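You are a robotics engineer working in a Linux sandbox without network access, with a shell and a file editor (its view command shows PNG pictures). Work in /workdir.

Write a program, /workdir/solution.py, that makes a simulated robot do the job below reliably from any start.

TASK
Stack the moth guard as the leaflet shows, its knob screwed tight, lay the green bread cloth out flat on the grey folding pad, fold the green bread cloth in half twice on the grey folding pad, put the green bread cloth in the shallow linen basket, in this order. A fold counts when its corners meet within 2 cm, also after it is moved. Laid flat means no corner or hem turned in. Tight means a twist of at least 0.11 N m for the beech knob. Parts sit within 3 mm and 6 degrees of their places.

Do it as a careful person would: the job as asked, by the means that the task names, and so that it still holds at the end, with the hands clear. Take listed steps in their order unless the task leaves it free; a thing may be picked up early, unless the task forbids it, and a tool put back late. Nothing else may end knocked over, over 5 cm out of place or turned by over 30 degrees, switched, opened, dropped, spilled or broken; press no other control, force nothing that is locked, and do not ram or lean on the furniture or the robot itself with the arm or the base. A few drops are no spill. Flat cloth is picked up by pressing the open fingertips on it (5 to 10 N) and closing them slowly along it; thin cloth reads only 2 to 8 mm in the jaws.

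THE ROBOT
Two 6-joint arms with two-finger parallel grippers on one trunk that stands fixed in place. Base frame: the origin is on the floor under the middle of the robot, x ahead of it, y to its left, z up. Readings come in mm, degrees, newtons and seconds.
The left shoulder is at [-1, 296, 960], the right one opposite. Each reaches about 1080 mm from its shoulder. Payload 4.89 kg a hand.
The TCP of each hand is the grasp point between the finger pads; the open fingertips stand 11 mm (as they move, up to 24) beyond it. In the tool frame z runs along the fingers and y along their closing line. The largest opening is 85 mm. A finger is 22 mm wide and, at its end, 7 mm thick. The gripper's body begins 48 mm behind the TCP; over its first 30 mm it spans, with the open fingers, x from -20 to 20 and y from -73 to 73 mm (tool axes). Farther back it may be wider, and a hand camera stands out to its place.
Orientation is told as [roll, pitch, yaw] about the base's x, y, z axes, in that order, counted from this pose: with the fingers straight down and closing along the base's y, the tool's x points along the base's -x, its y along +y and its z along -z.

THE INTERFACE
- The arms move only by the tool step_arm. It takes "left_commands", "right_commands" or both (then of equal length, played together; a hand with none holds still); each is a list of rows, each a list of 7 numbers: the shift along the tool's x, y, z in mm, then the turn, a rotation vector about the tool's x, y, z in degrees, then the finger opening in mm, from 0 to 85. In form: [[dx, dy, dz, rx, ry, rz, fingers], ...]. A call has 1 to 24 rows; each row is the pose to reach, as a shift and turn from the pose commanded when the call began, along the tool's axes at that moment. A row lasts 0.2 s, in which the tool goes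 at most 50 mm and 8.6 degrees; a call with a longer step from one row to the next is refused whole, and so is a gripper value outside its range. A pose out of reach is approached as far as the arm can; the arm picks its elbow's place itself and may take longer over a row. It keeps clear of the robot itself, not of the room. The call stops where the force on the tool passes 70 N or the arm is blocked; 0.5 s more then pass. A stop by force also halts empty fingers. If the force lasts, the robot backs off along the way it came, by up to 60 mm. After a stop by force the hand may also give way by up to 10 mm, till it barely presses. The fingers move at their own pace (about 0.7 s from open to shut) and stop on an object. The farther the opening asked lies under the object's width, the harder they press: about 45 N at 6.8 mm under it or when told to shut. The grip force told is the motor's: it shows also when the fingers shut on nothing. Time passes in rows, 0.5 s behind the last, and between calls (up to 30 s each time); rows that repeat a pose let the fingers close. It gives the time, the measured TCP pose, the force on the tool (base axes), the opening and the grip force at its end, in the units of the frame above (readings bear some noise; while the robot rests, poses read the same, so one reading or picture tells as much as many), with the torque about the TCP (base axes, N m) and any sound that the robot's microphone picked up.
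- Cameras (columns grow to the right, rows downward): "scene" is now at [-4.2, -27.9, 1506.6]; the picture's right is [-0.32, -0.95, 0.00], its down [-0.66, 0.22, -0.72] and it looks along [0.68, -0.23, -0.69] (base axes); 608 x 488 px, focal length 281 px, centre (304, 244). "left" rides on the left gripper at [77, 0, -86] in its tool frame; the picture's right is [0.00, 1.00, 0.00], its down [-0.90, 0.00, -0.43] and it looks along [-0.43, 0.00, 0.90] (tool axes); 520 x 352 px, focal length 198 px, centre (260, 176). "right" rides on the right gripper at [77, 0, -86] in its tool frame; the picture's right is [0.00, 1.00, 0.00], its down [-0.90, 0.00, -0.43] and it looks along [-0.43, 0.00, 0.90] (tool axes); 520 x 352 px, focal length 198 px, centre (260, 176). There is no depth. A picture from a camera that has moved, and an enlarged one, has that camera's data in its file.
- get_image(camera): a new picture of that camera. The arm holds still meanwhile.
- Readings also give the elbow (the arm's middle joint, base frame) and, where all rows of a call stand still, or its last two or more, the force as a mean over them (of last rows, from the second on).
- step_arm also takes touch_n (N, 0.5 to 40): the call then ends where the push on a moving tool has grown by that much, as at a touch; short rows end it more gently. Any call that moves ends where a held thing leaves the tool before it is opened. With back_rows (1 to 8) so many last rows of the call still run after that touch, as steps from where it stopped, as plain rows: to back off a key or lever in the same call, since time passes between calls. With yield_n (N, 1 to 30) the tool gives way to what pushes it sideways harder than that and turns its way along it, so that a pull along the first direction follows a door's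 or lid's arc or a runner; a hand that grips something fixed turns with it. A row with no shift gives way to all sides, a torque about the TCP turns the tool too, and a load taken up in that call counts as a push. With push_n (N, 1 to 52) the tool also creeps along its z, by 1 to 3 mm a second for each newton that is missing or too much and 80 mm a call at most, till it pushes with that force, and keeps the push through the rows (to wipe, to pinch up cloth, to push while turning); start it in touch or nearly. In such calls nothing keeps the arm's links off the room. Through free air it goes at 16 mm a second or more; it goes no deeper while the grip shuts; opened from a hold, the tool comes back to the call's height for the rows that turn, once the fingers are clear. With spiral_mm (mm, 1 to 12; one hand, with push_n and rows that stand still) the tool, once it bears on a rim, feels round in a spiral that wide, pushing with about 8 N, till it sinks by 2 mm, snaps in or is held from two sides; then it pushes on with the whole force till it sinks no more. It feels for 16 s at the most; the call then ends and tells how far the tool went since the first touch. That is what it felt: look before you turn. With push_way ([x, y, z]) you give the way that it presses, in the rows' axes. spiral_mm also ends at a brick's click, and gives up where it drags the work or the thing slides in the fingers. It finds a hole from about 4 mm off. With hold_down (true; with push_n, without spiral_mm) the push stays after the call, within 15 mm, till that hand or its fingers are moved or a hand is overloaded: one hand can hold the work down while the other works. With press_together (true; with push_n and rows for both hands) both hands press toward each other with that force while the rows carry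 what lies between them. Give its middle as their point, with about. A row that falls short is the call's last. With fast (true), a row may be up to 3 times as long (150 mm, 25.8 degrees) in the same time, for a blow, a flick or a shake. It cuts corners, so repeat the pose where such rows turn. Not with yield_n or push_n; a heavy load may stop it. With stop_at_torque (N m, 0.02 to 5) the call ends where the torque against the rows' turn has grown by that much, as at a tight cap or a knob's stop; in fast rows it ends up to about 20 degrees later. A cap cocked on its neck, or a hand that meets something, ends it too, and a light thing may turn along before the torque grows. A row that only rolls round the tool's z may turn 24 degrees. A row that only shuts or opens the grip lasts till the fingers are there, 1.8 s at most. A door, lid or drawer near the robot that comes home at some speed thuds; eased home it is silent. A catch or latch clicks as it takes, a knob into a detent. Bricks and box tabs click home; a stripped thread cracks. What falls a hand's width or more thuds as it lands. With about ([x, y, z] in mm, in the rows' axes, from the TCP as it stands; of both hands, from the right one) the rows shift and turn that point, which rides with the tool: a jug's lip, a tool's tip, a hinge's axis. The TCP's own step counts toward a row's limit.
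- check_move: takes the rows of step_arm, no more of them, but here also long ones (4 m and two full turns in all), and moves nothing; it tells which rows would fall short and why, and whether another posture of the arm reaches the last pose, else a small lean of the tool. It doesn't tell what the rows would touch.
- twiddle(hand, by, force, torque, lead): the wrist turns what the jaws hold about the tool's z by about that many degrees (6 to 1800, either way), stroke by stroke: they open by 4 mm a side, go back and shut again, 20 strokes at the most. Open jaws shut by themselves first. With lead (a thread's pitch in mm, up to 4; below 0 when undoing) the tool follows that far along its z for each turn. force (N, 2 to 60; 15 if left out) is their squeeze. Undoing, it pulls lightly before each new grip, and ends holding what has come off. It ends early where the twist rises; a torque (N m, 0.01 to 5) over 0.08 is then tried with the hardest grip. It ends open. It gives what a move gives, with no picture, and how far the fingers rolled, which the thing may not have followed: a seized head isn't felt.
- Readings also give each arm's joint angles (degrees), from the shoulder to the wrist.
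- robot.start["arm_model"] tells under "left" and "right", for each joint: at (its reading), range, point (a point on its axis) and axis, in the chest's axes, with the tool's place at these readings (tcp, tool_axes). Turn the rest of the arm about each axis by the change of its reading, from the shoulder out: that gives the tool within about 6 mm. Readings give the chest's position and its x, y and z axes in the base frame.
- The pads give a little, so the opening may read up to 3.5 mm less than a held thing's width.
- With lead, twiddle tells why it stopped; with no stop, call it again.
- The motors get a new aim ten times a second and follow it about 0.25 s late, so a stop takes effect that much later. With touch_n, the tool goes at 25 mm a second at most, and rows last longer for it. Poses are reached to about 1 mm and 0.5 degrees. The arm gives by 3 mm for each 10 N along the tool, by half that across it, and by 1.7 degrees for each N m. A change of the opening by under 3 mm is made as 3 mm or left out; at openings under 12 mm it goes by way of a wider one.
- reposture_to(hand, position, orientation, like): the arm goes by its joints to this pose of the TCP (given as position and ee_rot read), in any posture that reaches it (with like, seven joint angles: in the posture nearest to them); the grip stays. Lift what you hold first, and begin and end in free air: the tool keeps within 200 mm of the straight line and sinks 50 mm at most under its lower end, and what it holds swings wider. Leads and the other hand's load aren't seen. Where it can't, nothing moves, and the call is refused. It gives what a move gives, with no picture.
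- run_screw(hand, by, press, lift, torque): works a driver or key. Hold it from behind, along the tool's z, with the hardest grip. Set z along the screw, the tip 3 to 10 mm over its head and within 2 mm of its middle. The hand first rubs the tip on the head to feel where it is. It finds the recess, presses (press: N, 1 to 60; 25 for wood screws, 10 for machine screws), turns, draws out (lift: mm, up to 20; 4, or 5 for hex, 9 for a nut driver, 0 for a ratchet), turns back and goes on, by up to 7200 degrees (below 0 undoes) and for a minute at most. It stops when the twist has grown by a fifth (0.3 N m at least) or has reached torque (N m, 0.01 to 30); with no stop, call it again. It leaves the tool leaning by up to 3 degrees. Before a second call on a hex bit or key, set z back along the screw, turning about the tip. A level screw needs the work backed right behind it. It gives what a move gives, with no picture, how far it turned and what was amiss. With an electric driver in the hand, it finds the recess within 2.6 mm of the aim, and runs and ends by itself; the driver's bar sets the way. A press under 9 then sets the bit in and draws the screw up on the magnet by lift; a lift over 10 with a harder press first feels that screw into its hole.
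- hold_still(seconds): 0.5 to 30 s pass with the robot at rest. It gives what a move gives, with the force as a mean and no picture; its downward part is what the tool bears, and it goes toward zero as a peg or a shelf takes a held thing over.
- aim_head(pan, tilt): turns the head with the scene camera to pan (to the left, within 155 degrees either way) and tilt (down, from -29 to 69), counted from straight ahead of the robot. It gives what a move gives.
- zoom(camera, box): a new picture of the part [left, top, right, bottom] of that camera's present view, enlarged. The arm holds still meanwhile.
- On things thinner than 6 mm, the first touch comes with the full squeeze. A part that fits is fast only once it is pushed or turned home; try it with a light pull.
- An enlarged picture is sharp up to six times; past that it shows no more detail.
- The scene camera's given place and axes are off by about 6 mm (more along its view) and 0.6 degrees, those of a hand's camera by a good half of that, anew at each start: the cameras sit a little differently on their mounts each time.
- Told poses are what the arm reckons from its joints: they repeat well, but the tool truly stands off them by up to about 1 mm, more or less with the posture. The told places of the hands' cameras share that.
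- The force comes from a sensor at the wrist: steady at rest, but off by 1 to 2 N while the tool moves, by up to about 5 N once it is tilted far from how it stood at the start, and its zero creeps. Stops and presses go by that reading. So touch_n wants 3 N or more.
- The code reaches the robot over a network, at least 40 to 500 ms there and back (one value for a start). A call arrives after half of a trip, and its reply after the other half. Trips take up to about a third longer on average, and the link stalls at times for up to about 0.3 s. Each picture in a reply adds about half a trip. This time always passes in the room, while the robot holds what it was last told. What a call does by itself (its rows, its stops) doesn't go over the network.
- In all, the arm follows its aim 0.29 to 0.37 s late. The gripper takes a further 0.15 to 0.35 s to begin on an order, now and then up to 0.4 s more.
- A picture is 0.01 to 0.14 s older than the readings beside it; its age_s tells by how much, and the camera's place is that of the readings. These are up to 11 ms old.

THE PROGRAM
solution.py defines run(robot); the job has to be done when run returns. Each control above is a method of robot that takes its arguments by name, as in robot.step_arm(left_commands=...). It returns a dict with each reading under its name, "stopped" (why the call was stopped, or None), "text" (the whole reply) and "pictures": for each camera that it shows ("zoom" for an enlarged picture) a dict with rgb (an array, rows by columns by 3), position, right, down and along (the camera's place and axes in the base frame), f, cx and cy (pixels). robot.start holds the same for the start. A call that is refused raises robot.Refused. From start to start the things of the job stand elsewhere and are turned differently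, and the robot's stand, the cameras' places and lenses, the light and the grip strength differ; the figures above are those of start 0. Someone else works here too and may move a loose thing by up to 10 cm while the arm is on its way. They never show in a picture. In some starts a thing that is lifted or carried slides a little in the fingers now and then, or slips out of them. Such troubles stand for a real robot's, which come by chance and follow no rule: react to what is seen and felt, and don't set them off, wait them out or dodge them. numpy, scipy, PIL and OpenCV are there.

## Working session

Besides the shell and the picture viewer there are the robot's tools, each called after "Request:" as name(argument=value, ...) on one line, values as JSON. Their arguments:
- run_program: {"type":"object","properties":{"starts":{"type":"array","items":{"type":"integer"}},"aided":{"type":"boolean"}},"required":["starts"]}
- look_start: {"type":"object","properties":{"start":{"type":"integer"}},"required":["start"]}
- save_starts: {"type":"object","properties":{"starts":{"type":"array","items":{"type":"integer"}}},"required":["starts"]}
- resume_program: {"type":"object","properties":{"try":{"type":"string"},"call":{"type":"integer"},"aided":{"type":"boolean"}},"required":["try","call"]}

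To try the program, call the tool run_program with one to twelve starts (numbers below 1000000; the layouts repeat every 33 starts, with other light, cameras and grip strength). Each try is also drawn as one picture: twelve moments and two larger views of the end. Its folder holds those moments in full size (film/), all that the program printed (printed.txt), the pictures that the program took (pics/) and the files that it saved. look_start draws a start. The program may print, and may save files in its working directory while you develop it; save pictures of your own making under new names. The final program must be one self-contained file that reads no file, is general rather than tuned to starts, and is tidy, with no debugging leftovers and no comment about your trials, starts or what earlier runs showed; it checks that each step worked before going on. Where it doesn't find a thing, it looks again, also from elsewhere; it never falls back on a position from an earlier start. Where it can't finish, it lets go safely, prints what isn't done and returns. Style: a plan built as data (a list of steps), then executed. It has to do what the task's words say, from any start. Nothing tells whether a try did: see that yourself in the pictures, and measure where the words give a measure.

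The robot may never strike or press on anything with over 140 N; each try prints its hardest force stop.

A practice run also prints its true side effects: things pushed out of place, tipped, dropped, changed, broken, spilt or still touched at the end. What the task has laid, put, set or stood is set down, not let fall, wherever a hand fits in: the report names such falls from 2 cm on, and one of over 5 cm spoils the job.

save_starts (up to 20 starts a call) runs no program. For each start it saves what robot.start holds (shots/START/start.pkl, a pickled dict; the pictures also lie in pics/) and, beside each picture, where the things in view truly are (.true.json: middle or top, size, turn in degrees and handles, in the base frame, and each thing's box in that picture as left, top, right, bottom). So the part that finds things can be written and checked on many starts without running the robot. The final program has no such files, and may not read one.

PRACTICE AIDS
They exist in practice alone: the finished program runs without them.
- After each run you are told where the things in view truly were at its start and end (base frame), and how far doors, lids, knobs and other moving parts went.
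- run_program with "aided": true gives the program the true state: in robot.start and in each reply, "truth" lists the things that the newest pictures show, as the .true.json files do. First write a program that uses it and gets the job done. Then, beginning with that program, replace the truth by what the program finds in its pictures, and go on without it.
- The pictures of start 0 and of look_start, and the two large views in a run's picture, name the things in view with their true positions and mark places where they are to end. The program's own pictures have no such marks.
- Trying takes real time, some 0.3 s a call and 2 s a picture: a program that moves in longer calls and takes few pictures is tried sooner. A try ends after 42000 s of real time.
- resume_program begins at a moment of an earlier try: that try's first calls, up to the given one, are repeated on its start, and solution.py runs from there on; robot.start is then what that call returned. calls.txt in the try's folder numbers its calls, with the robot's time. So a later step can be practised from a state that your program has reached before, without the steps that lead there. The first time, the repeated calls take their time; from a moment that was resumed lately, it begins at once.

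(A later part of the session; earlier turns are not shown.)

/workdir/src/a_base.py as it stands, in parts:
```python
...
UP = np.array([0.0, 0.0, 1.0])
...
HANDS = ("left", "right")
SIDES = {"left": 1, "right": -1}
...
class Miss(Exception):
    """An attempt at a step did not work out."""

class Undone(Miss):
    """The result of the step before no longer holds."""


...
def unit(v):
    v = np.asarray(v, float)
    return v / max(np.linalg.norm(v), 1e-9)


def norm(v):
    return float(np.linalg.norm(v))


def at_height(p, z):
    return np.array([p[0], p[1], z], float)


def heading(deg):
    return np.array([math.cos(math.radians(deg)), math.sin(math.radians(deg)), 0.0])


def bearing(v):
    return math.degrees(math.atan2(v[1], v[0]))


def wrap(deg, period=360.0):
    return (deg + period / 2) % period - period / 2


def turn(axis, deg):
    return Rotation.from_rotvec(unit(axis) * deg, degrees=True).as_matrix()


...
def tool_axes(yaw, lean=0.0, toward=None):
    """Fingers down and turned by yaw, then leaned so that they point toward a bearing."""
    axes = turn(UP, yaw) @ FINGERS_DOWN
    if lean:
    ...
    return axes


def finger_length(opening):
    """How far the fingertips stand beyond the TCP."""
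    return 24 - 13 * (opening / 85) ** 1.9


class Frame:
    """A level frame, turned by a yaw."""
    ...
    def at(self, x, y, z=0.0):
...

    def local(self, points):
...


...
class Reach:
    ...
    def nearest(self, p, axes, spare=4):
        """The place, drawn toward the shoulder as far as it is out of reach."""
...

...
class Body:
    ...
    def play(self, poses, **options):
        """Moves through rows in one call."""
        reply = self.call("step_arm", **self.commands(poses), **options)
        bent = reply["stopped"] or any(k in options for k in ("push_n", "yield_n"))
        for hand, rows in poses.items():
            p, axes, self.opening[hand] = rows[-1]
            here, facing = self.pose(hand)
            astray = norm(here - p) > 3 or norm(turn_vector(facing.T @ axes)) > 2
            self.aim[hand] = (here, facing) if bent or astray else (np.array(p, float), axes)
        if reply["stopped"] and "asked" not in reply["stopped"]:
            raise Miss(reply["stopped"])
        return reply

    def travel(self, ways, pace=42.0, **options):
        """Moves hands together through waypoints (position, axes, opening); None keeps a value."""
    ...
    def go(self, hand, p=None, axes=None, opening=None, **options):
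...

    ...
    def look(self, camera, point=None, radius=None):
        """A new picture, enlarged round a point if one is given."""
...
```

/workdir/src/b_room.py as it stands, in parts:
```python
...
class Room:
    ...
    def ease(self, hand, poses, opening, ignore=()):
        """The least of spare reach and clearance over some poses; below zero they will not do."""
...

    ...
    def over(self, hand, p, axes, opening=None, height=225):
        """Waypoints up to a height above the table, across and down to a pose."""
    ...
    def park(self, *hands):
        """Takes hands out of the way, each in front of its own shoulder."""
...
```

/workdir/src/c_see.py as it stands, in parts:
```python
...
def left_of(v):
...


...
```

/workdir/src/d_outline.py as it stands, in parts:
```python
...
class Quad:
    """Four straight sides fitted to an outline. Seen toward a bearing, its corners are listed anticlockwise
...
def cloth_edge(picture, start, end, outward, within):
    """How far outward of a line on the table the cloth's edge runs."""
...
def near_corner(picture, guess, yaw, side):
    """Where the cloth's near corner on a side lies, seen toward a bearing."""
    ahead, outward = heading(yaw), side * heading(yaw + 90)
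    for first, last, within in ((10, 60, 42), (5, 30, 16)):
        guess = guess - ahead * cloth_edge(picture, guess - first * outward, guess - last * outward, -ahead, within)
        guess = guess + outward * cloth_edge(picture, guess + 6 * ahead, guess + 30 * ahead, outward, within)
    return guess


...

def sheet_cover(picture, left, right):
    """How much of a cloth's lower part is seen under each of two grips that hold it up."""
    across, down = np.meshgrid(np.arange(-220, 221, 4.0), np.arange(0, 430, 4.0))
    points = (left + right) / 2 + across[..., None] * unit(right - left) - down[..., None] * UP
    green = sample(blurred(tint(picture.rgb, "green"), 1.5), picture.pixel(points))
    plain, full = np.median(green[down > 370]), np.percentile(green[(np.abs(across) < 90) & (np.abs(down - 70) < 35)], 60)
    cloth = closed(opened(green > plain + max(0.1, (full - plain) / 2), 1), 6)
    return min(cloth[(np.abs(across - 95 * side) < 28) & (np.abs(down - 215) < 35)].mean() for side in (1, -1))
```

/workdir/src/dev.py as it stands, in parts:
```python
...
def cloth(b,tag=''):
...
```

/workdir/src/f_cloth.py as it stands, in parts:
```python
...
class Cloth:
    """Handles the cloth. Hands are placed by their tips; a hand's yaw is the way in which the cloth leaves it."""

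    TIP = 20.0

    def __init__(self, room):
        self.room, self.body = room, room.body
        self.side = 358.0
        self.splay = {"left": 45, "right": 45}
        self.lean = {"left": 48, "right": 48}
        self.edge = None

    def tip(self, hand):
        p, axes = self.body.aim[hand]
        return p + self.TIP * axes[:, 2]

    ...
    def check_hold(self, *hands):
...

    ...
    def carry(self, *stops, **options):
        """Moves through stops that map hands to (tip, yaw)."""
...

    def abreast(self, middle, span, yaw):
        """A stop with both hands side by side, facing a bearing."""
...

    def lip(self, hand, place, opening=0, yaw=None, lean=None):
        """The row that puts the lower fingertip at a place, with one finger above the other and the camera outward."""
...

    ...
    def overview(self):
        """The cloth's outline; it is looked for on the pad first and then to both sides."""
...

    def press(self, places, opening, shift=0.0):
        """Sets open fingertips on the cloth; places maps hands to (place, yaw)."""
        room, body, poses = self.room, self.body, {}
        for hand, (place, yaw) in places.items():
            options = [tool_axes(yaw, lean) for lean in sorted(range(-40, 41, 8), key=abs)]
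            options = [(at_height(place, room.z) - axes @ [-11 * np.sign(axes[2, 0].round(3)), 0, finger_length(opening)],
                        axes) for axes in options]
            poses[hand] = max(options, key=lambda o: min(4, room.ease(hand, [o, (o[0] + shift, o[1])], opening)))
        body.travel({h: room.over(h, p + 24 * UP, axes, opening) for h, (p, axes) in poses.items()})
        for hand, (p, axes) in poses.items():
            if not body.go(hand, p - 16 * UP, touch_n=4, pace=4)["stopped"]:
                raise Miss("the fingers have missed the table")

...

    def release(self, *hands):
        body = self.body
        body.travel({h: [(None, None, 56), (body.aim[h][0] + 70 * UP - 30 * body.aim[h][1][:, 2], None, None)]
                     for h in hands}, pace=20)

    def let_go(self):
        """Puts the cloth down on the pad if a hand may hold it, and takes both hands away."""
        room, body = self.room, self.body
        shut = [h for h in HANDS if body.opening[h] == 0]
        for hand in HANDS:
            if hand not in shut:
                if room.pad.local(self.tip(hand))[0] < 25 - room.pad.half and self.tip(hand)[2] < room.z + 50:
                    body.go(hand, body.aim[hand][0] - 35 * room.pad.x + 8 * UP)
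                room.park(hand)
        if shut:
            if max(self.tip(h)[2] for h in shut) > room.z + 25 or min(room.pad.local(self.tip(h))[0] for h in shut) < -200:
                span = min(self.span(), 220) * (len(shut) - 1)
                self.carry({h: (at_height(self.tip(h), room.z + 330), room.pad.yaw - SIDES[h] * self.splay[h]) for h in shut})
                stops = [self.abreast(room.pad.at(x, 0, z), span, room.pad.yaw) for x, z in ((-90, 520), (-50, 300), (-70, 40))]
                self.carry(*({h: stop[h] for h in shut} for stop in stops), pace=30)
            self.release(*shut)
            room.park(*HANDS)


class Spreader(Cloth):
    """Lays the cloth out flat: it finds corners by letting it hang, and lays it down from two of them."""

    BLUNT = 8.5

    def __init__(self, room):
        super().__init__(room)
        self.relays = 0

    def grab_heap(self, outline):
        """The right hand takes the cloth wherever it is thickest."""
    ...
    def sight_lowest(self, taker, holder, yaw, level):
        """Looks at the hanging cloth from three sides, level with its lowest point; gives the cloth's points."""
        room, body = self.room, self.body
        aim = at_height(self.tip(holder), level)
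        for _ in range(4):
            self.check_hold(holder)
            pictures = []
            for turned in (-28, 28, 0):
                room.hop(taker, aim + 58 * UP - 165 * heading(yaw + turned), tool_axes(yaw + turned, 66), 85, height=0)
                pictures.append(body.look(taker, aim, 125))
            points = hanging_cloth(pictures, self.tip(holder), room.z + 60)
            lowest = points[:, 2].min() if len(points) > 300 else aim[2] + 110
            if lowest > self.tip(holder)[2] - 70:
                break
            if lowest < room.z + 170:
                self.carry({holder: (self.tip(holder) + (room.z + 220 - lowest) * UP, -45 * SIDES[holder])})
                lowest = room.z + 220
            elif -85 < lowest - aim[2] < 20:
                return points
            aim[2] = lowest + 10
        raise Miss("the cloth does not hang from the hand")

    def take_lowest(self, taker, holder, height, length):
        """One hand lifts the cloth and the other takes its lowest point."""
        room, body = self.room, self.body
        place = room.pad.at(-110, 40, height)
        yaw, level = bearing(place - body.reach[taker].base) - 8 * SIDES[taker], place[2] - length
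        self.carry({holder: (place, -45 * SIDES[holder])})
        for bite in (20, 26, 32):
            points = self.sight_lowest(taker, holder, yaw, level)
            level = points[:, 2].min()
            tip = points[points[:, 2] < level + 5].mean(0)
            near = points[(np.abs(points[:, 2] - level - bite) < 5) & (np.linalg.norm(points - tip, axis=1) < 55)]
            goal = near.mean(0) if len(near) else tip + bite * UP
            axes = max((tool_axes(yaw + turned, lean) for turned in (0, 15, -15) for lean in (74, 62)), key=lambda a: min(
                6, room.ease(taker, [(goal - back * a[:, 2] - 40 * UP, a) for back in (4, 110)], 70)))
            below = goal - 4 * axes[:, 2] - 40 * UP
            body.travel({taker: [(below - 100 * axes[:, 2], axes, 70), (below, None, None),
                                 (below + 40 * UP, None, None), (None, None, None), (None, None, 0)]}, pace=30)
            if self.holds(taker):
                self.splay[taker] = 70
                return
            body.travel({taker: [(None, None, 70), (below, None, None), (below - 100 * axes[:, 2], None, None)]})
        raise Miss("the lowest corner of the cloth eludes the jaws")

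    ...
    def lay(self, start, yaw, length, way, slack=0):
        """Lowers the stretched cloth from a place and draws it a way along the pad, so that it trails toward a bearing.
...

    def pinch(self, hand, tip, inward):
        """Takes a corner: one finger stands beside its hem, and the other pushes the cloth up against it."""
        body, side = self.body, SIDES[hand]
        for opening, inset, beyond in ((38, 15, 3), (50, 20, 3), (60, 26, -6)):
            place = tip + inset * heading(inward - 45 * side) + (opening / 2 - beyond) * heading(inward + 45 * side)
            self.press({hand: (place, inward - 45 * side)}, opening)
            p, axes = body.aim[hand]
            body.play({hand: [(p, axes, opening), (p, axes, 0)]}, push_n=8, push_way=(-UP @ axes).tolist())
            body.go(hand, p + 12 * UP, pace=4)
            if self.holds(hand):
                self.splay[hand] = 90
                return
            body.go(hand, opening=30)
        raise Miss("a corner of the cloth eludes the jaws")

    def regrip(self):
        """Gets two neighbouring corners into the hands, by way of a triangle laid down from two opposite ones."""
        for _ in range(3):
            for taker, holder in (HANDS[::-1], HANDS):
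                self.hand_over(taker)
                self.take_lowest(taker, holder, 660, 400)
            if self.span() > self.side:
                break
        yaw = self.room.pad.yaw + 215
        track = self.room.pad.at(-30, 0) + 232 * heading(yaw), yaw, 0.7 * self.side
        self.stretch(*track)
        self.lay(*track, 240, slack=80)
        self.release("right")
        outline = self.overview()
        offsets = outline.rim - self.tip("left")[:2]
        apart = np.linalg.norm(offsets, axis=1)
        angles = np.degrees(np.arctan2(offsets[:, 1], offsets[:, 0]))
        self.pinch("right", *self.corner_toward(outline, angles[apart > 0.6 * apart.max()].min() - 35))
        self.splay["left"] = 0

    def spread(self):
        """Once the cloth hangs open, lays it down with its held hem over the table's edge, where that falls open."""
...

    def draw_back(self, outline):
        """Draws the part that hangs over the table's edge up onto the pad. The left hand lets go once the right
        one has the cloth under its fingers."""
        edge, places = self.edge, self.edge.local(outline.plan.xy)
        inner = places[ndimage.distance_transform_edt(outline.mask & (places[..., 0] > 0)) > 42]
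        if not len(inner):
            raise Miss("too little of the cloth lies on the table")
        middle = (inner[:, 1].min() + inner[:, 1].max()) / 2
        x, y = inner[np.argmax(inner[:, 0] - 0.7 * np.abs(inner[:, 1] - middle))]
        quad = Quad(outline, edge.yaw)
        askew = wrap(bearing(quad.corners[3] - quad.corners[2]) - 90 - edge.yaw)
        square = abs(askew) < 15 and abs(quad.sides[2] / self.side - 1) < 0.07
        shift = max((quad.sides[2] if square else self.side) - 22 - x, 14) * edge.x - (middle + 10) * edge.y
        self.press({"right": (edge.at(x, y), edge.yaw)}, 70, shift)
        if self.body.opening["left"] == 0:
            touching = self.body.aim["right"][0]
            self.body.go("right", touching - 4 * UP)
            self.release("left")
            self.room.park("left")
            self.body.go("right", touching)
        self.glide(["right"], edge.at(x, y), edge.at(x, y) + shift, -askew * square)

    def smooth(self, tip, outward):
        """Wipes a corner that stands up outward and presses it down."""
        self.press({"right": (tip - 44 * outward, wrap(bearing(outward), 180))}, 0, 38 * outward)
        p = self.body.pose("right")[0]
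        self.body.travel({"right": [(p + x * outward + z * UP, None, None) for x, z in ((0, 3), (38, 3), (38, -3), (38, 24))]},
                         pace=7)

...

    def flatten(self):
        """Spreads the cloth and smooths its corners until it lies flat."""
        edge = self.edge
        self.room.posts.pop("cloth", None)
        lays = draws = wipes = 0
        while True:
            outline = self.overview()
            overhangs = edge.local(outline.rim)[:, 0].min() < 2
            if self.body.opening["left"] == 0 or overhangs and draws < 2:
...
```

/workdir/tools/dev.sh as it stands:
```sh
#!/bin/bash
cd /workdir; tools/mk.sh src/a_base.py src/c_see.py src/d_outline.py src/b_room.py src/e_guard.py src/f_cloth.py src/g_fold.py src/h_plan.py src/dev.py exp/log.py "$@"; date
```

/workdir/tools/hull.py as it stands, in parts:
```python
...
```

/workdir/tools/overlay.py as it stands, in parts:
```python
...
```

View /workdir/view/a.png

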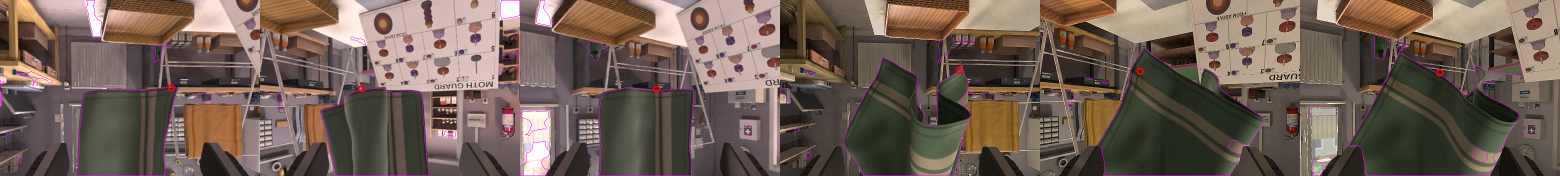

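```bash
cd /workdir
cat tools/sub.py; cp src/f_cloth.py exp/old_f_cloth.py; cp src/g_fold.py exp/old_g_fold.py
python3 - <<'E'
import sys; sys.path.insert(0,'tools')
def sub(f,a,b):
    s=open(f).read(); assert s.count(a)==1,(f,a[:50],s.count(a)); open(f,'w').write(s.replace(a,b))
def cut(f,a,b,new):
    s=open(f).read(); i=s.index(a); j=s.index(b,i) if b else len(s); open(f,'w').write(s[:i]+new+s[j:])
F='src/f_cloth.py'
sub(F,'''    TIP = 20.0
''','''    TIP = 20.0
    OVERHANG = 18.0
    GAP = 3.5
    INSET = 14.0
''')
cut(F,'    def press(self','    def release(self','''    def hover(self, places, opening, shift=0.0):
        """Brings open fingertips over the cloth; places maps hands to (place, yaw)."""
        room, ways = self.room, {}
        for hand, (place, yaw) in places.items():
            options = [tool_axes(yaw, lean) for lean in sorted(range(-40, 41, 8), key=abs)]
            options = [(at_height(place, room.z) - axes @ [-11 * np.sign(axes[2, 0].round(3)), 0, finger_length(opening)],
                        axes) for axes in options]
            p, axes = max(options, key=lambda o: min(4, room.ease(hand, [o, (o[0] + shift, o[1])], opening)))
            ways[hand] = room.over(hand, p + 24 * UP, axes, opening)
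        self.body.travel(ways)

    def press(self, *hands):
        """Sets the hovering fingertips on the cloth."""
        for hand in hands:
            if not self.body.go(hand, self.body.aim[hand][0] - 40 * UP, touch_n=4, pace=4)["stopped"]:
                raise Miss("the fingers have missed the table")

    def glide(self, hands, pivot, *stops):
        """Slides and turns the cloth under the fingertips, so that a point of it passes stops (place, angle);
        then lifts them."""
        body, track = self.body, [(np.zeros(3), 0.0)]
        for place, angle in stops:
            shift, turned = track[-1]
            track += [(shift + min(1, 1.6 * t) * (at_height(place - pivot, 0) - shift), turned + t * (angle - turned))
                      for t in np.linspace(0, 1, 2 + int(abs(angle - turned) / 7.5))[1:]]
        ways = {h: [(pivot + shift + turn(UP, angle) @ (body.aim[h][0] - pivot), turn(UP, angle) @ body.aim[h][1], None)
                    for shift, angle in track[1:]] for h in hands}
        body.travel(ways, pace=14, push_n=4, push_way=(-UP @ body.aim[hands[-1]][1]).tolist())
        with suppress(Slip):
            body.travel({h: [(body.aim[h][0] + 40 * UP, None, None)] for h in hands})

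    def swivel(self, middle, angle, place, rest):
        """Turns the cloth about its middle at a place, and slides it on to where it is to rest."""
        self.hover({"right": (middle, self.edge.yaw - 90 * round(angle / 240))}, 85)
        self.press("right")
        self.glide(["right"], middle, (place, angle), (rest, angle))

    def sight_end(self, hands, left, right):
        """Where the cloth's two near corners lie. One that is hidden is taken to be as far off as the other."""
        pictures, yaw, errors = [self.body.look(h) for h in hands], bearing(left - right) - 90, []
        for picture, corner, side in ((pictures[0], left, 1), (pictures[-1], right, -1)):
            with suppress(Miss):
                errors.append(near_corner(picture, corner, yaw, side) - corner)
        return (left + errors[0], right + errors[-1]) if errors else (left, right)

    def offer(self, left, right, y, overhang=OVERHANG):
        """Slides the end between two corners out over the table's edge; gives the width of that end."""
        end, width = Frame((left + right) / 2, bearing(left - right) - 90), norm(left - right)
        wide = width > 0.75 * self.side
        across = {h: side * (width / 2 - 52) for h, side in SIDES.items()} if wide else {"right": 0}
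        self.hover({h: (end.at(58, a), end.yaw) for h, a in across.items()}, 60 if wide else 85)
        left, right = self.sight_end(across, left, right)
        self.press(*across)
        self.glide(list(across), (left + right) / 2, (self.edge.at(-overhang, y), self.edge.yaw + 90 - bearing(left - right)))
        return norm(left - right)

    def clamp(self, across, overhang=OVERHANG):
        """Scoops the overhang up with the lower fingers and shuts the jaws on it; across maps hands to places."""
        room, body, edge, gap = self.room, self.body, self.edge, self.GAP

        def rows(hand, way):
            return [self.lip(hand, edge.at(-x, across[hand], z), opening) for x, z, opening in way]
        under = [(overhang + 14, -22, 70), (overhang, -30, 70), (gap, -30, 70)]
        body.travel({h: room.over(h, *rows(h, [(overhang + 14, 25, 70)])[0], height=110) + rows(h, under) for h in across})
        rise = [(0, -22, 62), (4, -13, 52), (4, -6, 42), (0, 0, 32), (0, 2, 24), (0, 3, 16), (0, 3, 8)] + 3 * [(0, 3, 0)]
        body.travel({h: rows(h, [(gap + out, z, opening) for out, z, opening in rise]) for h in across})
        self.check_hold(*across)
        self.splay = {h: 90 for h in HANDS}

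''')
cut(F,'    def let_go(self','class Spreader','''    def let_go(self):
        """Puts the cloth down on the pad if a hand may hold it, and takes both hands away."""
        room, body, pad = self.room, self.body, self.room.pad
        shut = [h for h in HANDS if body.opening[h] == 0 and body.width(h) < 20]
        for hand in HANDS:
            if hand not in shut:
                if pad.local(self.tip(hand))[0] < 25 - pad.half and self.tip(hand)[2] < room.z + 50:
                    body.go(hand, body.aim[hand][0] - 35 * pad.x + 8 * UP)
                room.park(hand)
        if any(self.tip(h)[2] > room.z + 25 or pad.local(self.tip(h))[0] < -200 for h in shut):
            span = np.clip(self.span(), 160, 220) * (len(shut) - 1)
            body.travel({h: [(body.aim[h][0] + 150 * (self.tip(h)[2] < room.z + 150) * UP, None, None)] for h in shut})
            stops = [self.abreast(pad.at(x, 20, z), span, pad.yaw) for x, z in ((-150, 500), (-70, 450), (-50, 300), (-70, 40))]
            self.carry(*({h: stop[h] for h in shut} for stop in stops), pace=30)
        if shut:
            self.release(*shut)
            room.park(*HANDS)


''')
sub(F,'''            level = points[:, 2].min()
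            tip = points[points[:, 2] < level + 5].mean(0)
''','''            tip = lowest_tip(points, self.tip(holder))
            level = tip[2]
''')
sub(F,'''            lowest = points[:, 2].min() if len(points) > 300 else aim[2] + 110''','''            lowest = lowest_tip(points, self.tip(holder))[2] if len(points) > 300 else aim[2] + 110''')
sub(F,'''            below = goal - 4 * axes[:, 2] - 40 * UP
''','''            grip = goal - 4 * axes[:, 2]
            nearer = body.reach[taker].nearest(grip, axes, 8) - grip
            if norm(nearer) > 1:
                body.go(holder, body.aim[holder][0] + nearer, pace=12)
            below = grip + nearer - 40 * UP
''')
cut(F,'    def pinch(self','    def regrip(self','''    def pinch(self, tip, inward):
        """The right hand takes a corner: one finger stands beside its hem, and the other pushes the cloth against it."""
        body = self.body
        for opening, inset, beyond in ((38, 15, 3), (50, 22, 3), (44, 48, 0), (50, 72, -8)):
            place = tip + inset * heading(inward + 45) + (opening / 2 - beyond) * heading(inward - 45)
            self.hover({"right": (place, inward + 45)}, opening)
            self.press("right")
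            p, axes = body.aim["right"]
            with suppress(Slip):
                body.play({"right": [(p, axes, opening), (p, axes, 0)]}, push_n=8, push_way=(-UP @ axes).tolist())
                body.go("right", p + 12 * UP, pace=4)
                if body.width("right") > 1.4:
                    self.splay["right"] = 90
                    return
            body.go("right", p + 12 * UP, opening=30)
        raise Miss("a corner of the cloth eludes the jaws")

''')
sub(F,'self.pinch("right", *self','self.pinch(*self')
cut(F,'    def draw_back(self','    def smooth(self','''    def draw_back(self, outline):
        """Draws the part that hangs over the table's edge up onto the pad. The left hand lets go once the right
        one has the cloth under its fingers."""
        body, edge, quad = self.body, self.edge, Quad(outline, self.edge.yaw)
        places = edge.local(outline.plan.xy)
        inner = places[ndimage.distance_transform_edt(outline.mask & (places[..., 0] > 0)) > 42]
        if not len(inner):
            raise Miss("too little of the cloth lies on the table")
        askew = wrap(bearing(quad.corners[3] - quad.corners[2]) - 90 - edge.yaw)
        hem, length = quad.corners[2:].mean(0), quad.sides[2]
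        if abs(askew) > 35 or abs(length / self.side - 1) > 0.07:
            askew, hem, length = 0, edge.at(inner[:, 0].max() + 42, (inner[:, 1].min() + inner[:, 1].max()) / 2), self.side
        goal = edge.at(max(length + 20, edge.local(hem)[0] + 14), -10)
        place = edge.at(*inner[np.argmin(np.linalg.norm(inner - edge.local(hem), axis=1))])
        self.hover({"right": (place, edge.yaw + askew)}, 70, at_height(goal - hem, 0))
        self.press("right")
        if body.opening["left"] == 0:
            touching = body.aim["right"][0]
            body.go("right", touching - 4 * UP)
            self.release("left")
            self.room.park("left")
            with suppress(Slip):
                body.go("right", touching)
        self.glide(["right"], hem, (goal, -askew))

''')
sub(F,'''        self.press({"right": (tip - 44 * outward, wrap(bearing(outward), 180))}, 0, 38 * outward)
''','''        self.hover({"right": (tip - 44 * outward, wrap(bearing(outward), 180))}, 0, 38 * outward)
        self.press("right")
''')
cut(F,'    def flatten(self',None,'''    def straight_hem(self, outline):
        """The corners of a hem that lies straight, and the least turn that brings such a hem to the near side."""
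        hems = [(at_height(a.tip, self.room.z), at_height(b.tip, self.room.z), wrap(self.edge.yaw + 90 - bearing(a.tip - b.tip)))
                for a in outline.corners for b in outline.corners
                if abs(norm(a.tip - b.tip) / self.side - 1) < 0.06 and left_of(b.tip - a.tip) @ (outline.middle - a.tip) > 0]
        return min(hems, key=lambda hem: abs(hem[2]), default=None)

    def take_hem(self, outline):
        """Turns a straight hem to the near side and takes its corners; tells whether there is one."""
        edge = self.edge
        for _ in range(4):
            hem = outline.area > 0.62 * self.side ** 2 and self.straight_hem(outline)
            if not hem:
                break
            left, right, angle = hem
            if abs(angle) < 25:
                half = self.offer(left, right, -15) / 2 - self.INSET
                self.clamp({h: side * half - 15 for h, side in SIDES.items()})
                self.body.travel({h: [(self.body.aim[h][0] + 90 * UP + 20 * edge.x, None, None)] for h in HANDS}, pace=24)
                return True
            middle = at_height(outline.middle, self.room.z)
            depth = norm((left + right) / 2 - middle)
            self.swivel(middle, np.clip(1.1 * angle, -110, 110), edge.at(165, 15), edge.at(depth + 35, -5))
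            outline = self.overview()
        return False

    def flatten(self):
        """Spreads the cloth and smooths its corners until it lies flat."""
        edge = self.edge
        self.room.posts.pop("cloth", None)
        lays = draws = wipes = 0
        while True:
            outline = self.overview()
            overhangs = edge.local(outline.rim)[:, 0].min() < 2
            if self.body.opening["left"] == 0 or overhangs and draws < 2:
                draws += 1
                self.draw_back(outline)
                continue
            bluntness = math.inf if overhangs else self.bluntness(outline)
            if bluntness < (6, 7, self.BLUNT)[wipes]:
                self.relays = 0
                return
            if bluntness < 20 and wipes < 2:
                wipes += 1
                quad = Quad(outline, edge.yaw)
                for tip in quad.tips[quad.blunt > 6]:
                    self.smooth(tip, unit(tip - quad.middle))
                continue
            if lays == 3:
                raise Miss("the cloth does not come to lie flat")
            self.relays += 1
            if self.relays > 3 or not self.take_hem(outline):
                self.relays = 0
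                self.grab_heap(outline)
                self.take_lowest("left", "right", 520, 200)
                self.regrip()
            self.spread()
            lays, draws, wipes = lays + 1, 0, 0
''')
A='src/a_base.py'
sub(A,'''class Undone(Miss):''','''class Slip(Miss):
    """What was between the fingers has left them."""


class Undone(Miss):''')
sub(A,'''            raise Miss(reply["stopped"])''','''            raise (Slip if "left the tool" in reply["stopped"] else Miss)(reply["stopped"])''')
D='src/d_outline.py'
cut(D,'    for first, last, within in','    return guess','''    for first, last, within in ((20, 70, 45), (6, 30, 16)):
        guess = guess + outward * cloth_edge(picture, guess + first * ahead, guess + last * ahead, outward, within)
        guess = guess - ahead * cloth_edge(picture, guess - 5 * outward, guess - 0.8 * last * outward, -ahead, within)
''')
sub(D,'''def sheet_cover(''','''def lowest_tip(points, grip):
    """The lowest tip of hanging cloth, of those that are not far out from under the grip."""
    height = points[:, 2] + 0.5 * np.maximum(0, np.linalg.norm(points[:, :2] - grip[:2], axis=1) - 60)
    return points[np.linalg.norm(points - points[np.argmin(height)], axis=1) < 7].mean(0)


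def sheet_cover(''')
E
cat src/e_guard.py
```

```text
def sub(f,a,b):
    f='/workdir/'+f; s=open(f).read(); assert s.count(a)==1,(f,a,s.count(a)); open(f,'w').write(s.replace(a,b))
def cut(f,a,b,new):
    f='/workdir/'+f; s=open(f).read(); i=s.index(a); j=s.index(b,i+1) if b else len(s); open(f,'w').write(s[:i]+new+s[j:])


# ---------------------------------------------------------------- the moth guard

Kind = namedtuple("Kind", "name colour radius height")
FOOT = Kind("foot", "dark", 32.4, 14.7)
RING = Kind("cedar ring", "red", 24.1, 13.1)
CAPSULE = Kind("lavender capsule", "purple", 20.1, 21.0)
KNOB = Kind("beech knob", None, 14.2, 23.5)
Part = namedtuple("Part", "kind centre score")


class Guard:
    """Builds the moth guard with the left hand. The kinds give proportions; the scale is measured."""

    LEAN = 50
    BOARD = 9.0
    PITCH = 1.0
    TWIST = 0.18

    def __init__(self, room, order):
        self.room, self.body = room, room.body
        self.length = FOOT.height + sum(kind.height for kind in order) + 0.4 * KNOB.height
        self.scale = None
        self.rod = self.base = self.top = None
        self.stacked, self.loose, self.spots = [], [], []
        self.capped = False

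    @property
    def tip(self):
        return self.base + self.scale * self.length

    def circles(self, picture, kind, near, within, cell, slack=0.08):
        scales = (0.88, 1.24) if self.scale is None else (self.scale * (1 - slack), self.scale * (1 + slack))
        return round_things(picture, near, within, cell, [kind.radius * s for s in scales], kind.colour)

    def scan(self, shift=(0, 0)):
        """Looks over the table beside the pad for the rod and the loose parts."""
        room = self.room
        middle = room.pad.at(shift[0] - 40, room.pad.half + 125 + shift[1], self.BOARD + 11)
        picture = room.view("left", middle, 420, 235)
        if self.scale is None:
            sizes = [radius / kind.radius for kind in (RING, CAPSULE)
                     for score, _, radius in self.circles(picture, kind, middle, 240, 1.0) if score > 0.55]
            if not sizes:
                raise Miss("the parts of the moth guard are not in sight")
            self.scale = float(np.median(sizes))
            self.base = room.z + self.BOARD
            self.top = self.base + self.scale * FOOT.height
        if shift == (0, 0) or self.rod is None:
            self.find_stack(picture, middle)
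        self.loose = []
        for kind in (RING, CAPSULE, KNOB):
            for score, centre, _ in self.circles(picture, kind, middle, 290, 1.4):
                taken = any(norm(centre - other.centre) < self.scale * other.kind.radius + 12 for other in self.loose)
                behind = room.pad.local(centre)[0] > room.pad.half - 40 and room.pad.local(centre)[1] < 330
                if score > (0.36 if kind is KNOB else 0.45) and not (taken or behind or self.on_stack(picture, centre)):
                    self.loose.append(Part(kind, centre, score))
        self.list_posts()

    def find_stack(self, picture, middle):
        """The rod stands where the foot and the topmost part are seen one above the other."""
        seen = self.circles(picture, FOOT, at_height(middle, self.base + 11), 250, 1.4)
        if self.stacked:
            seen += self.circles(picture, self.stacked[-1], at_height(middle, self.top - 3), 250, 1.4, 0.04)
            seen += [(0.3, self.rod, 0)]
        totals = [sum(score for score, other, _ in seen if norm((other - centre)[:2]) < 9) for _, centre, _ in seen]
        if max(totals, default=0) < 0.5:
            raise Miss("the foot of the moth guard is not in sight")
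        self.rod = at_height(seen[np.argmax(totals)][1], 0)

    def on_stack(self, picture, centre):
        sight = (centre - picture.position) / (centre - picture.position)[2]
        return any(norm((centre + (z - centre[2]) * sight - self.rod)[:2]) < 31 * self.scale
                   for z in np.linspace(self.base, self.top, 12))

    def list_posts(self, without=None):
        self.room.posts["guard"] = [(*self.rod[:2], self.base + FOOT.height * self.scale, FOOT.radius * self.scale),
                                    (*self.rod[:2], self.top, RING.radius * self.scale), (*self.rod[:2], self.tip, 5)]
        self.room.posts["parts"] = [
            (*part.centre[:2], self.room.z + self.BOARD + part.kind.height * self.scale, part.kind.radius * self.scale)
            for part in self.loose if part.score > 0.45 and (without is None or norm((part.centre - without)[:2]) > 20)]

    def search(self, kind):
        """Yields places where a loose part of a kind seems to lie, looking farther round as needed."""
        for shift in ((0, 0), (-40, -300), (60, 40), (-60, 200), (-40, -480)):
            self.scan(shift)
            found = [part for part in self.loose if part.kind is kind]
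            if kind is not KNOB:
                middle = np.mean([part.centre for part in self.loose if part.score > 0.45] + [self.rod], 0)
                found.sort(key=lambda part: norm((part.centre - middle)[:2]) if not self.stacked else part.centre[0])
                found.sort(key=lambda part: part.score < 0.58)
            yield from (part.centre for part in found[:3])

    def grip_pose(self, kind, bottom, yaw, lean, rise):
        """The pose at which the lowest corners of the pads are beside a part's axis, so far above its bottom."""
        axes = tool_axes(yaw, lean)
        corner = np.array([11 * np.sign(lean), 0, finger_length(2 * kind.radius * self.scale)])
        inset = 11 * np.clip(1 - abs(lean) / 45, 0, 1) * np.sign(lean) * heading(yaw)
        return bottom + rise * UP - axes @ corner - inset, axes

    def easiest(self, kind, bottoms, options, ignore=()):
        """Of some (yaw, lean), the one that reaches a part at all the given places best."""
        def merit(option):
            poses = [self.grip_pose(kind, bottom, *option, 2) for bottom in bottoms]
            above = [(at_height(p, self.room.z + 225), axes) for p, axes in poses]
            ease = self.room.ease("left", poses + above, 2 * kind.radius * self.scale + 14, ignore)
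            return min(ease, 7) - self.room.twist("left", poses[0]) / 120 - abs(option[1]) / 40 + random.random()
        return max(options, key=merit)

    def close_look(self, kind, centre):
        """The middle of a part's underside, and the way uphill if it lies across the board's edge."""
        height, radius = kind.height * self.scale, kind.radius * self.scale
        near = at_height(centre, self.room.z + self.BOARD + (0.6 * height if kind is KNOB else height - 2))
        picture = self.body.look("left", near, radius + 26)
        found = self.circles(picture, kind, near, 20, 0.5, 0.11)
        if not found or found[0][0] < (0.3 if kind is KNOB else 0.45):
            return None, None
        plan = Plan(picture, at_height(found[0][1], self.room.z + self.BOARD), radius + 20)
        offsets = plan.xy - found[0][1][:2]
        apart = np.linalg.norm(offsets, axis=-1)
        band = plan.seen & (apart > radius + 8) & (apart < radius + 20)
        for other in self.room.posts["parts"] + self.room.posts["guard"][:1]:
            band &= np.linalg.norm(plan.xy - other[:2], axis=-1) > other[3] + 12
        yellow = blurred(tint(plan.rgb, "yellow"), 1.5)
        pale, deep = np.percentile(yellow[band], (15, 90))
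        board = band & (yellow > (pale + deep) / 2)
        tilted = deep - pale > 0.13 and board.sum() < 0.58 * band.sum()
        return at_height(found[0][1], plan.z), bearing(offsets[board].mean(0)) if tilted else None

    def grasp(self, kind, bottom, yaw, lean, rise, feel=True):
        """Lowers the open fingers round a part, feeling for what it lies on, and shuts them; gives that height."""
        body, width = self.body, 2 * kind.radius * self.scale
        p, axes = self.grip_pose(kind, bottom, yaw, lean, 0)
        body.go("left", p + (kind.height * self.scale + 12) * UP, axes, width + 14)
        if feel:
            body.travel({"left": [(p + 5 * UP, None, None)] + [(p - z * UP, None, None) for z in range(-3, 18, 2)]},
                        touch_n=3)
            spread = (finger_length(width) - finger_length(width + 14)) * math.cos(math.radians(lean))
            felt = body.pose("left")[0][2] - p[2] + spread
            if felt > 4.5:
                raise Miss(f"a finger came down on something beside the {kind.name}")
            p, bottom = p + felt * UP, bottom + felt * UP
        if body.go("left", p + rise * UP, axes, touch_n=None if feel else 4)["stopped"]:
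            raise Miss(f"a finger came down on the {kind.name}")
        body.go("left", opening=0)
        if not 0.72 * width < body.width("left") < width + 5:
            raise Miss(f"the {kind.name} is not in the jaws")
        return bottom

    def free_spot(self, near):
        """A level, free spot that the hand reaches with its fingers straight down."""
        spots = self.spots + [self.room.pad.at(x, y) for x in (-175, -120, -60, 0) for y in (175, 120, 60, 0)]
        return max(spots, key=lambda s: min(25, self.room.ease(
            "left", [(s + z * UP, tool_axes(yaw)) for yaw in (-30, 60) for z in (24, 225)], 85)) - norm(s - near) / 100)

    def shift(self, kind, bottom, yaws):
        """Puts a part down on a free spot."""
        room, body, spot = self.room, self.body, self.free_spot(bottom)
        yaw, lean = self.easiest(kind, [bottom, spot], [(y, a) for y in yaws for a in (0, 15, -15, 28, -30, -45)])
        rise = 0.3 * kind.height * self.scale - 2
        p, axes = self.grip_pose(kind, bottom, yaw, lean, rise)
        room.hop("left", p + 50 * UP, axes)
        self.grasp(kind, bottom, yaw, lean, rise, feel=False)
        p = self.grip_pose(kind, spot, yaw, lean, rise)[0]
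        room.hop("left", p + 22 * UP, axes)
        body.go("left", p - 8 * UP, touch_n=3, pace=2)
        body.go("left", opening=body.width("left") + 16)
        return spot

    def fetch(self, kind):
        """Brings the hand over a loose part that lies level; gives its place and the hand's yaw and lean."""
        leaning = [(yaw, -self.LEAN) for yaw in range(50, 250, 5)]
        for centre in self.search(kind):
            self.list_posts(without=centre)
            bottom = at_height(centre, self.room.z + self.BOARD)
            for moved in (False, True):
                yaw, lean = self.easiest(kind, [bottom], leaning)
                self.room.hop("left", *self.grip_pose(kind, bottom, yaw, lean, 60), 85)
                bottom, uphill = self.close_look(kind, bottom)
                if bottom is None:
                    break
                if uphill is None or moved:
                    return bottom, yaw, lean
                bottom = self.shift(kind, bottom, [uphill + turned for turned in (-12, 0, 12, 168, 180, 192)])
            if kind is not KNOB:
                break
        raise Miss(f"no loose {kind.name} is where it was looked for")

    def sight_rod(self, poses):
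        """Measures the rod's place from some poses of the hand."""
        pictures = []
        for p, axes in poses:
            self.room.hop("left", self.body.reach["left"].nearest(p, axes), axes, height=0 if pictures else 225)
            pictures.append(self.body.look("left", at_height(self.rod, self.tip - 10), 32))
        if self.capped:
            face = at_height(self.rod, self.top + 0.8 * KNOB.height * self.scale)
            seen = [circle[1] for picture in pictures for circle in self.circles(picture, KNOB, face, 14, 0.4)[:1]]
            if len(seen) < 2:
                raise Miss("the knob is not where it was")
            self.rod = at_height(np.mean(seen, 0), 0)
            return
        heights = max(self.top + 2, self.tip - 45), max(self.top + 7, self.tip - 5)
        rod, plainness = upright_rod(pictures, self.rod, heights, 3.0 * self.scale)
        if plainness < 0.12:
            raise Miss("the rod is not where it was")
        self.rod = rod

    def thread(self, kind):
        """Takes a ring or capsule and carries it down the rod to its seat."""
        room, body = self.room, self.body
        bottom, yaw, lean = self.fetch(kind)
        rise = 0.5 * kind.height * self.scale - 5
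        bottom = self.grasp(kind, bottom, yaw, lean, rise)
        self.spots.append(bottom)
        if not self.stacked:
            self.scale = (body.width("left") + 1.6) / (2 * kind.radius)
        height = kind.height * self.scale
        yaw, _ = self.easiest(kind, [at_height(self.rod, self.top)], [(y, lean) for y in range(50, 250, 5)], ["guard"])
        p, axes = self.grip_pose(kind, at_height(self.rod, self.tip + 14), yaw, lean, rise)
        self.sight_rod([(p + 50 * heading(yaw) + side * heading(yaw + 90), axes) for side in (38, -38)])
        for _ in range(3):
            p = self.grip_pose(kind, at_height(self.rod, self.tip), yaw, lean, rise)[0]
            face = at_height(self.rod, self.tip + height - 1.5) + body.pose("left")[0] - p
            found = self.circles(body.look("left", face, 36), kind, face, 14, 0.4)
            if not found or found[0][0] < 0.3:
                raise Miss(f"the {kind.name} has turned in the jaws")
            p = p + face - found[0][1]
            body.travel({"left": [(p + 14 * UP, axes, None), (p + 7 * UP, None, None)]})
            depth = self.tip - self.top
            downs = [*np.arange(-5, 8, 2.0), *np.linspace(9, depth - 6, 5), *np.arange(depth - 4, depth + 13, 2.0)]
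            body.travel({"left": [(p - down * UP, None, None) for down in downs]}, touch_n=4)
            if p[2] - body.pose("left")[0][2] > 10:
                break
            body.go("left", p + 14 * UP)
            self.sight_rod([(p + 14 * UP + 50 * heading(yaw) + side * heading(yaw + 90), axes) for side in (30, -45)])
        else:
            raise Miss(f"the {kind.name} does not go onto the rod")
        if p[2] - body.pose("left")[0][2] < depth - 5:
            body.go("left", p - (depth + 10) * UP, touch_n=12, yield_n=2, pace=6)
        seat = self.tip - p[2] + body.pose("left")[0][2]
        if abs(seat - self.top) > 6:
            raise Miss(f"the {kind.name} has not come to rest on the stack")
        body.go("left", opening=2 * RING.radius * self.scale + 16)
        self.stacked.append(kind)
        self.top = seat + height
        self.list_posts()
        body.go("left", body.aim["left"][0] + 22 * UP + 25 * heading(yaw))

    def hold_foot(self):
        """The right hand takes hold of the foot, so that it does not turn along with the knob."""
        room, body = self.room, self.body

        def pose(yaw, back=0):
            p, axes = self.grip_pose(FOOT, at_height(self.rod, self.base) - 6 * heading(yaw), yaw, 49, 2.5)
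            return p + back * (UP - heading(yaw)), axes
        yaw = max(range(-30, 91, 5), key=lambda y: min(
            15, room.ease("right", [pose(y), pose(y, 50)], 85, ["guard"])) - abs(y - 45) / 20)
        room.hop("right", *pose(yaw, 55), 85)
        if body.go("right", pose(yaw)[0], touch_n=4, pace=10)["stopped"]:
            if norm(body.pose("right")[0] - pose(yaw)[0]) > 6:
                raise Miss("the right hand met something on its way to the foot")
            body.go("right", pose(yaw)[0] + 3 * UP)
        body.go("right", opening=0)
        if abs(body.width("right") - 2 * FOOT.radius * self.scale) > 9:
            raise Miss("the foot is not in the right hand's jaws")

    def roll(self, degrees, pitch=0.0, opening=None, **options):
        """Turns the left hand about its upright axis; with an opening, it lets go for the turn and shuts after it."""
        p, axes = self.body.aim["left"]
        angles = np.linspace(0, degrees, math.ceil(abs(degrees) / 23) + 1)
        rows = [(p + angle / 360 * pitch * UP, turn(UP, angle) @ axes, opening or 0) for angle in angles]
        return self.body.play({"left": rows + [(*rows[-1][:2], 0)] if opening else rows[1:]}, **options)

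    def set_knob(self):
        """Centres the knob in the jaws by two grips across each other and sets it on the rod."""
        room, body = self.room, self.body
        bottom = self.fetch(KNOB)[0]
        rise, width = 0.25 * KNOB.height * self.scale, 2 * KNOB.radius * self.scale
        yaw = bearing(self.rod - body.reach["left"].base) + 75
        if room.ease("left", [(bottom + z * UP, tool_axes(y)) for y in (yaw, yaw + 90) for z in (24, 225)], 50) < 8:
            bottom = self.shift(KNOB, bottom, range(-180, 180, 15))
        room.hop("left", *self.grip_pose(KNOB, bottom, yaw + 90, 0, 50))
        self.grasp(KNOB, bottom, yaw + 90, 0, rise)
        self.roll(-90, opening=width + 18)
        if abs(body.width("left") - width) > 3:
            raise Miss("the knob is not upright in the jaws")
        p = self.over_rod()
        body.go("left", p - 24 * UP)
        if not body.go("left", p - 42 * UP, touch_n=4, pace=1)["stopped"]:
            raise Miss("the knob has missed the rod")

    def over_rod(self):
        """With the foot held by the right hand, gives the left hand's place for a knob 40 mm above its seat."""
        yaw = bearing(self.rod - self.body.reach["left"].base) + 75
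        p = self.grip_pose(KNOB, at_height(self.rod, self.top + 40), yaw, 0, 0.25 * KNOB.height * self.scale)[0]
        self.sight_rod([(p, tool_axes(yaw + turned)) for turned in (80, 0)])
        self.hold_foot()
        self.sight_rod([(p, tool_axes(yaw + turned)) for turned in (0, 80)])
        return at_height(self.rod, p[2])

    def screw_knob(self):
        """Runs the knob down the thread, tightens it and feels that it sits on the stack."""
        body, width = self.body, 2 * KNOB.radius * self.scale
        if self.capped:
            self.scan()
            body.go("left", self.over_rod() - 36 * UP)
            body.go("left", opening=0)
        else:
            self.set_knob()
        lowest = self.grip_pose(KNOB, at_height(self.rod, self.top), 0, 0, 3.5)[0][2]
        for _ in range(18):
            p = body.aim["left"][0]
            stroke = max(10, 165 + body.state["left_joint angles"][6])
            if self.roll(-stroke, self.PITCH * (p[2] > lowest), stop_at_torque=0.07)["stopped"]:
                reply = body.call("twiddle", hand="left", by=240, torque=self.TWIST, lead=self.PITCH)
                body.aim["left"], body.opening["left"] = body.pose("left"), body.width("left")
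                if "torque asked" in (reply["stopped"] or ""):
                    break
                body.go("left", p, tool_axes(body.state["left_ee_rot"][2]))
            self.roll(165 - body.state["left_joint angles"][6], opening=width + 9)
            self.capped = abs(body.width("left") - width) < 3
            if not self.capped:
                raise Miss("the knob has come off the rod")
        else:
            raise Miss("the knob does not get tight")
        self.capped = True
        crown = at_height(self.rod, self.top + KNOB.height * self.scale + finger_length(0))
        body.travel({"left": [(crown + 12 * UP, None, None), (None, None, 0)]})
        body.go("left", crown - 6 * UP, touch_n=3, pace=1.5)
        if abs(body.pose("left")[0][2] - crown[2]) > 4.5:
            raise Miss("the knob does not sit on the stack")
        self.top = self.tip + 0.6 * KNOB.height * self.scale
        self.loose = []
        self.list_posts()
        self.let_go()

    def let_go(self):
        """Sets down what the left hand holds, frees the foot and takes both hands away."""
        room, body = self.room, self.body
        p, axes = body.aim["left"]
        holding = body.opening["left"] == 0 and body.width("left") > 8
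        if holding and self.capped:
            body.go("left", opening=body.width("left") + 16)
        body.go("left", body.reach["left"].nearest(at_height(p, max(p[2], room.z + 225)), axes))
        p, facing = body.aim["right"]
        if p[2] < room.z + 100:
            body.travel({"right": [(None, None, 85), (p + 12 * UP - 70 * facing[:, 2], None, None)]}, pace=14)
        room.park("right")
        if holding and not self.capped:
            spot = self.free_spot(body.aim["left"][0]) - 20 * axes[:, 2]
            room.hop("left", spot + 50 * UP, axes)
            body.go("left", spot - 10 * UP, touch_n=3, pace=3)
            body.go("left", opening=min(85, body.width("left") + 16))
        room.park("left")
```

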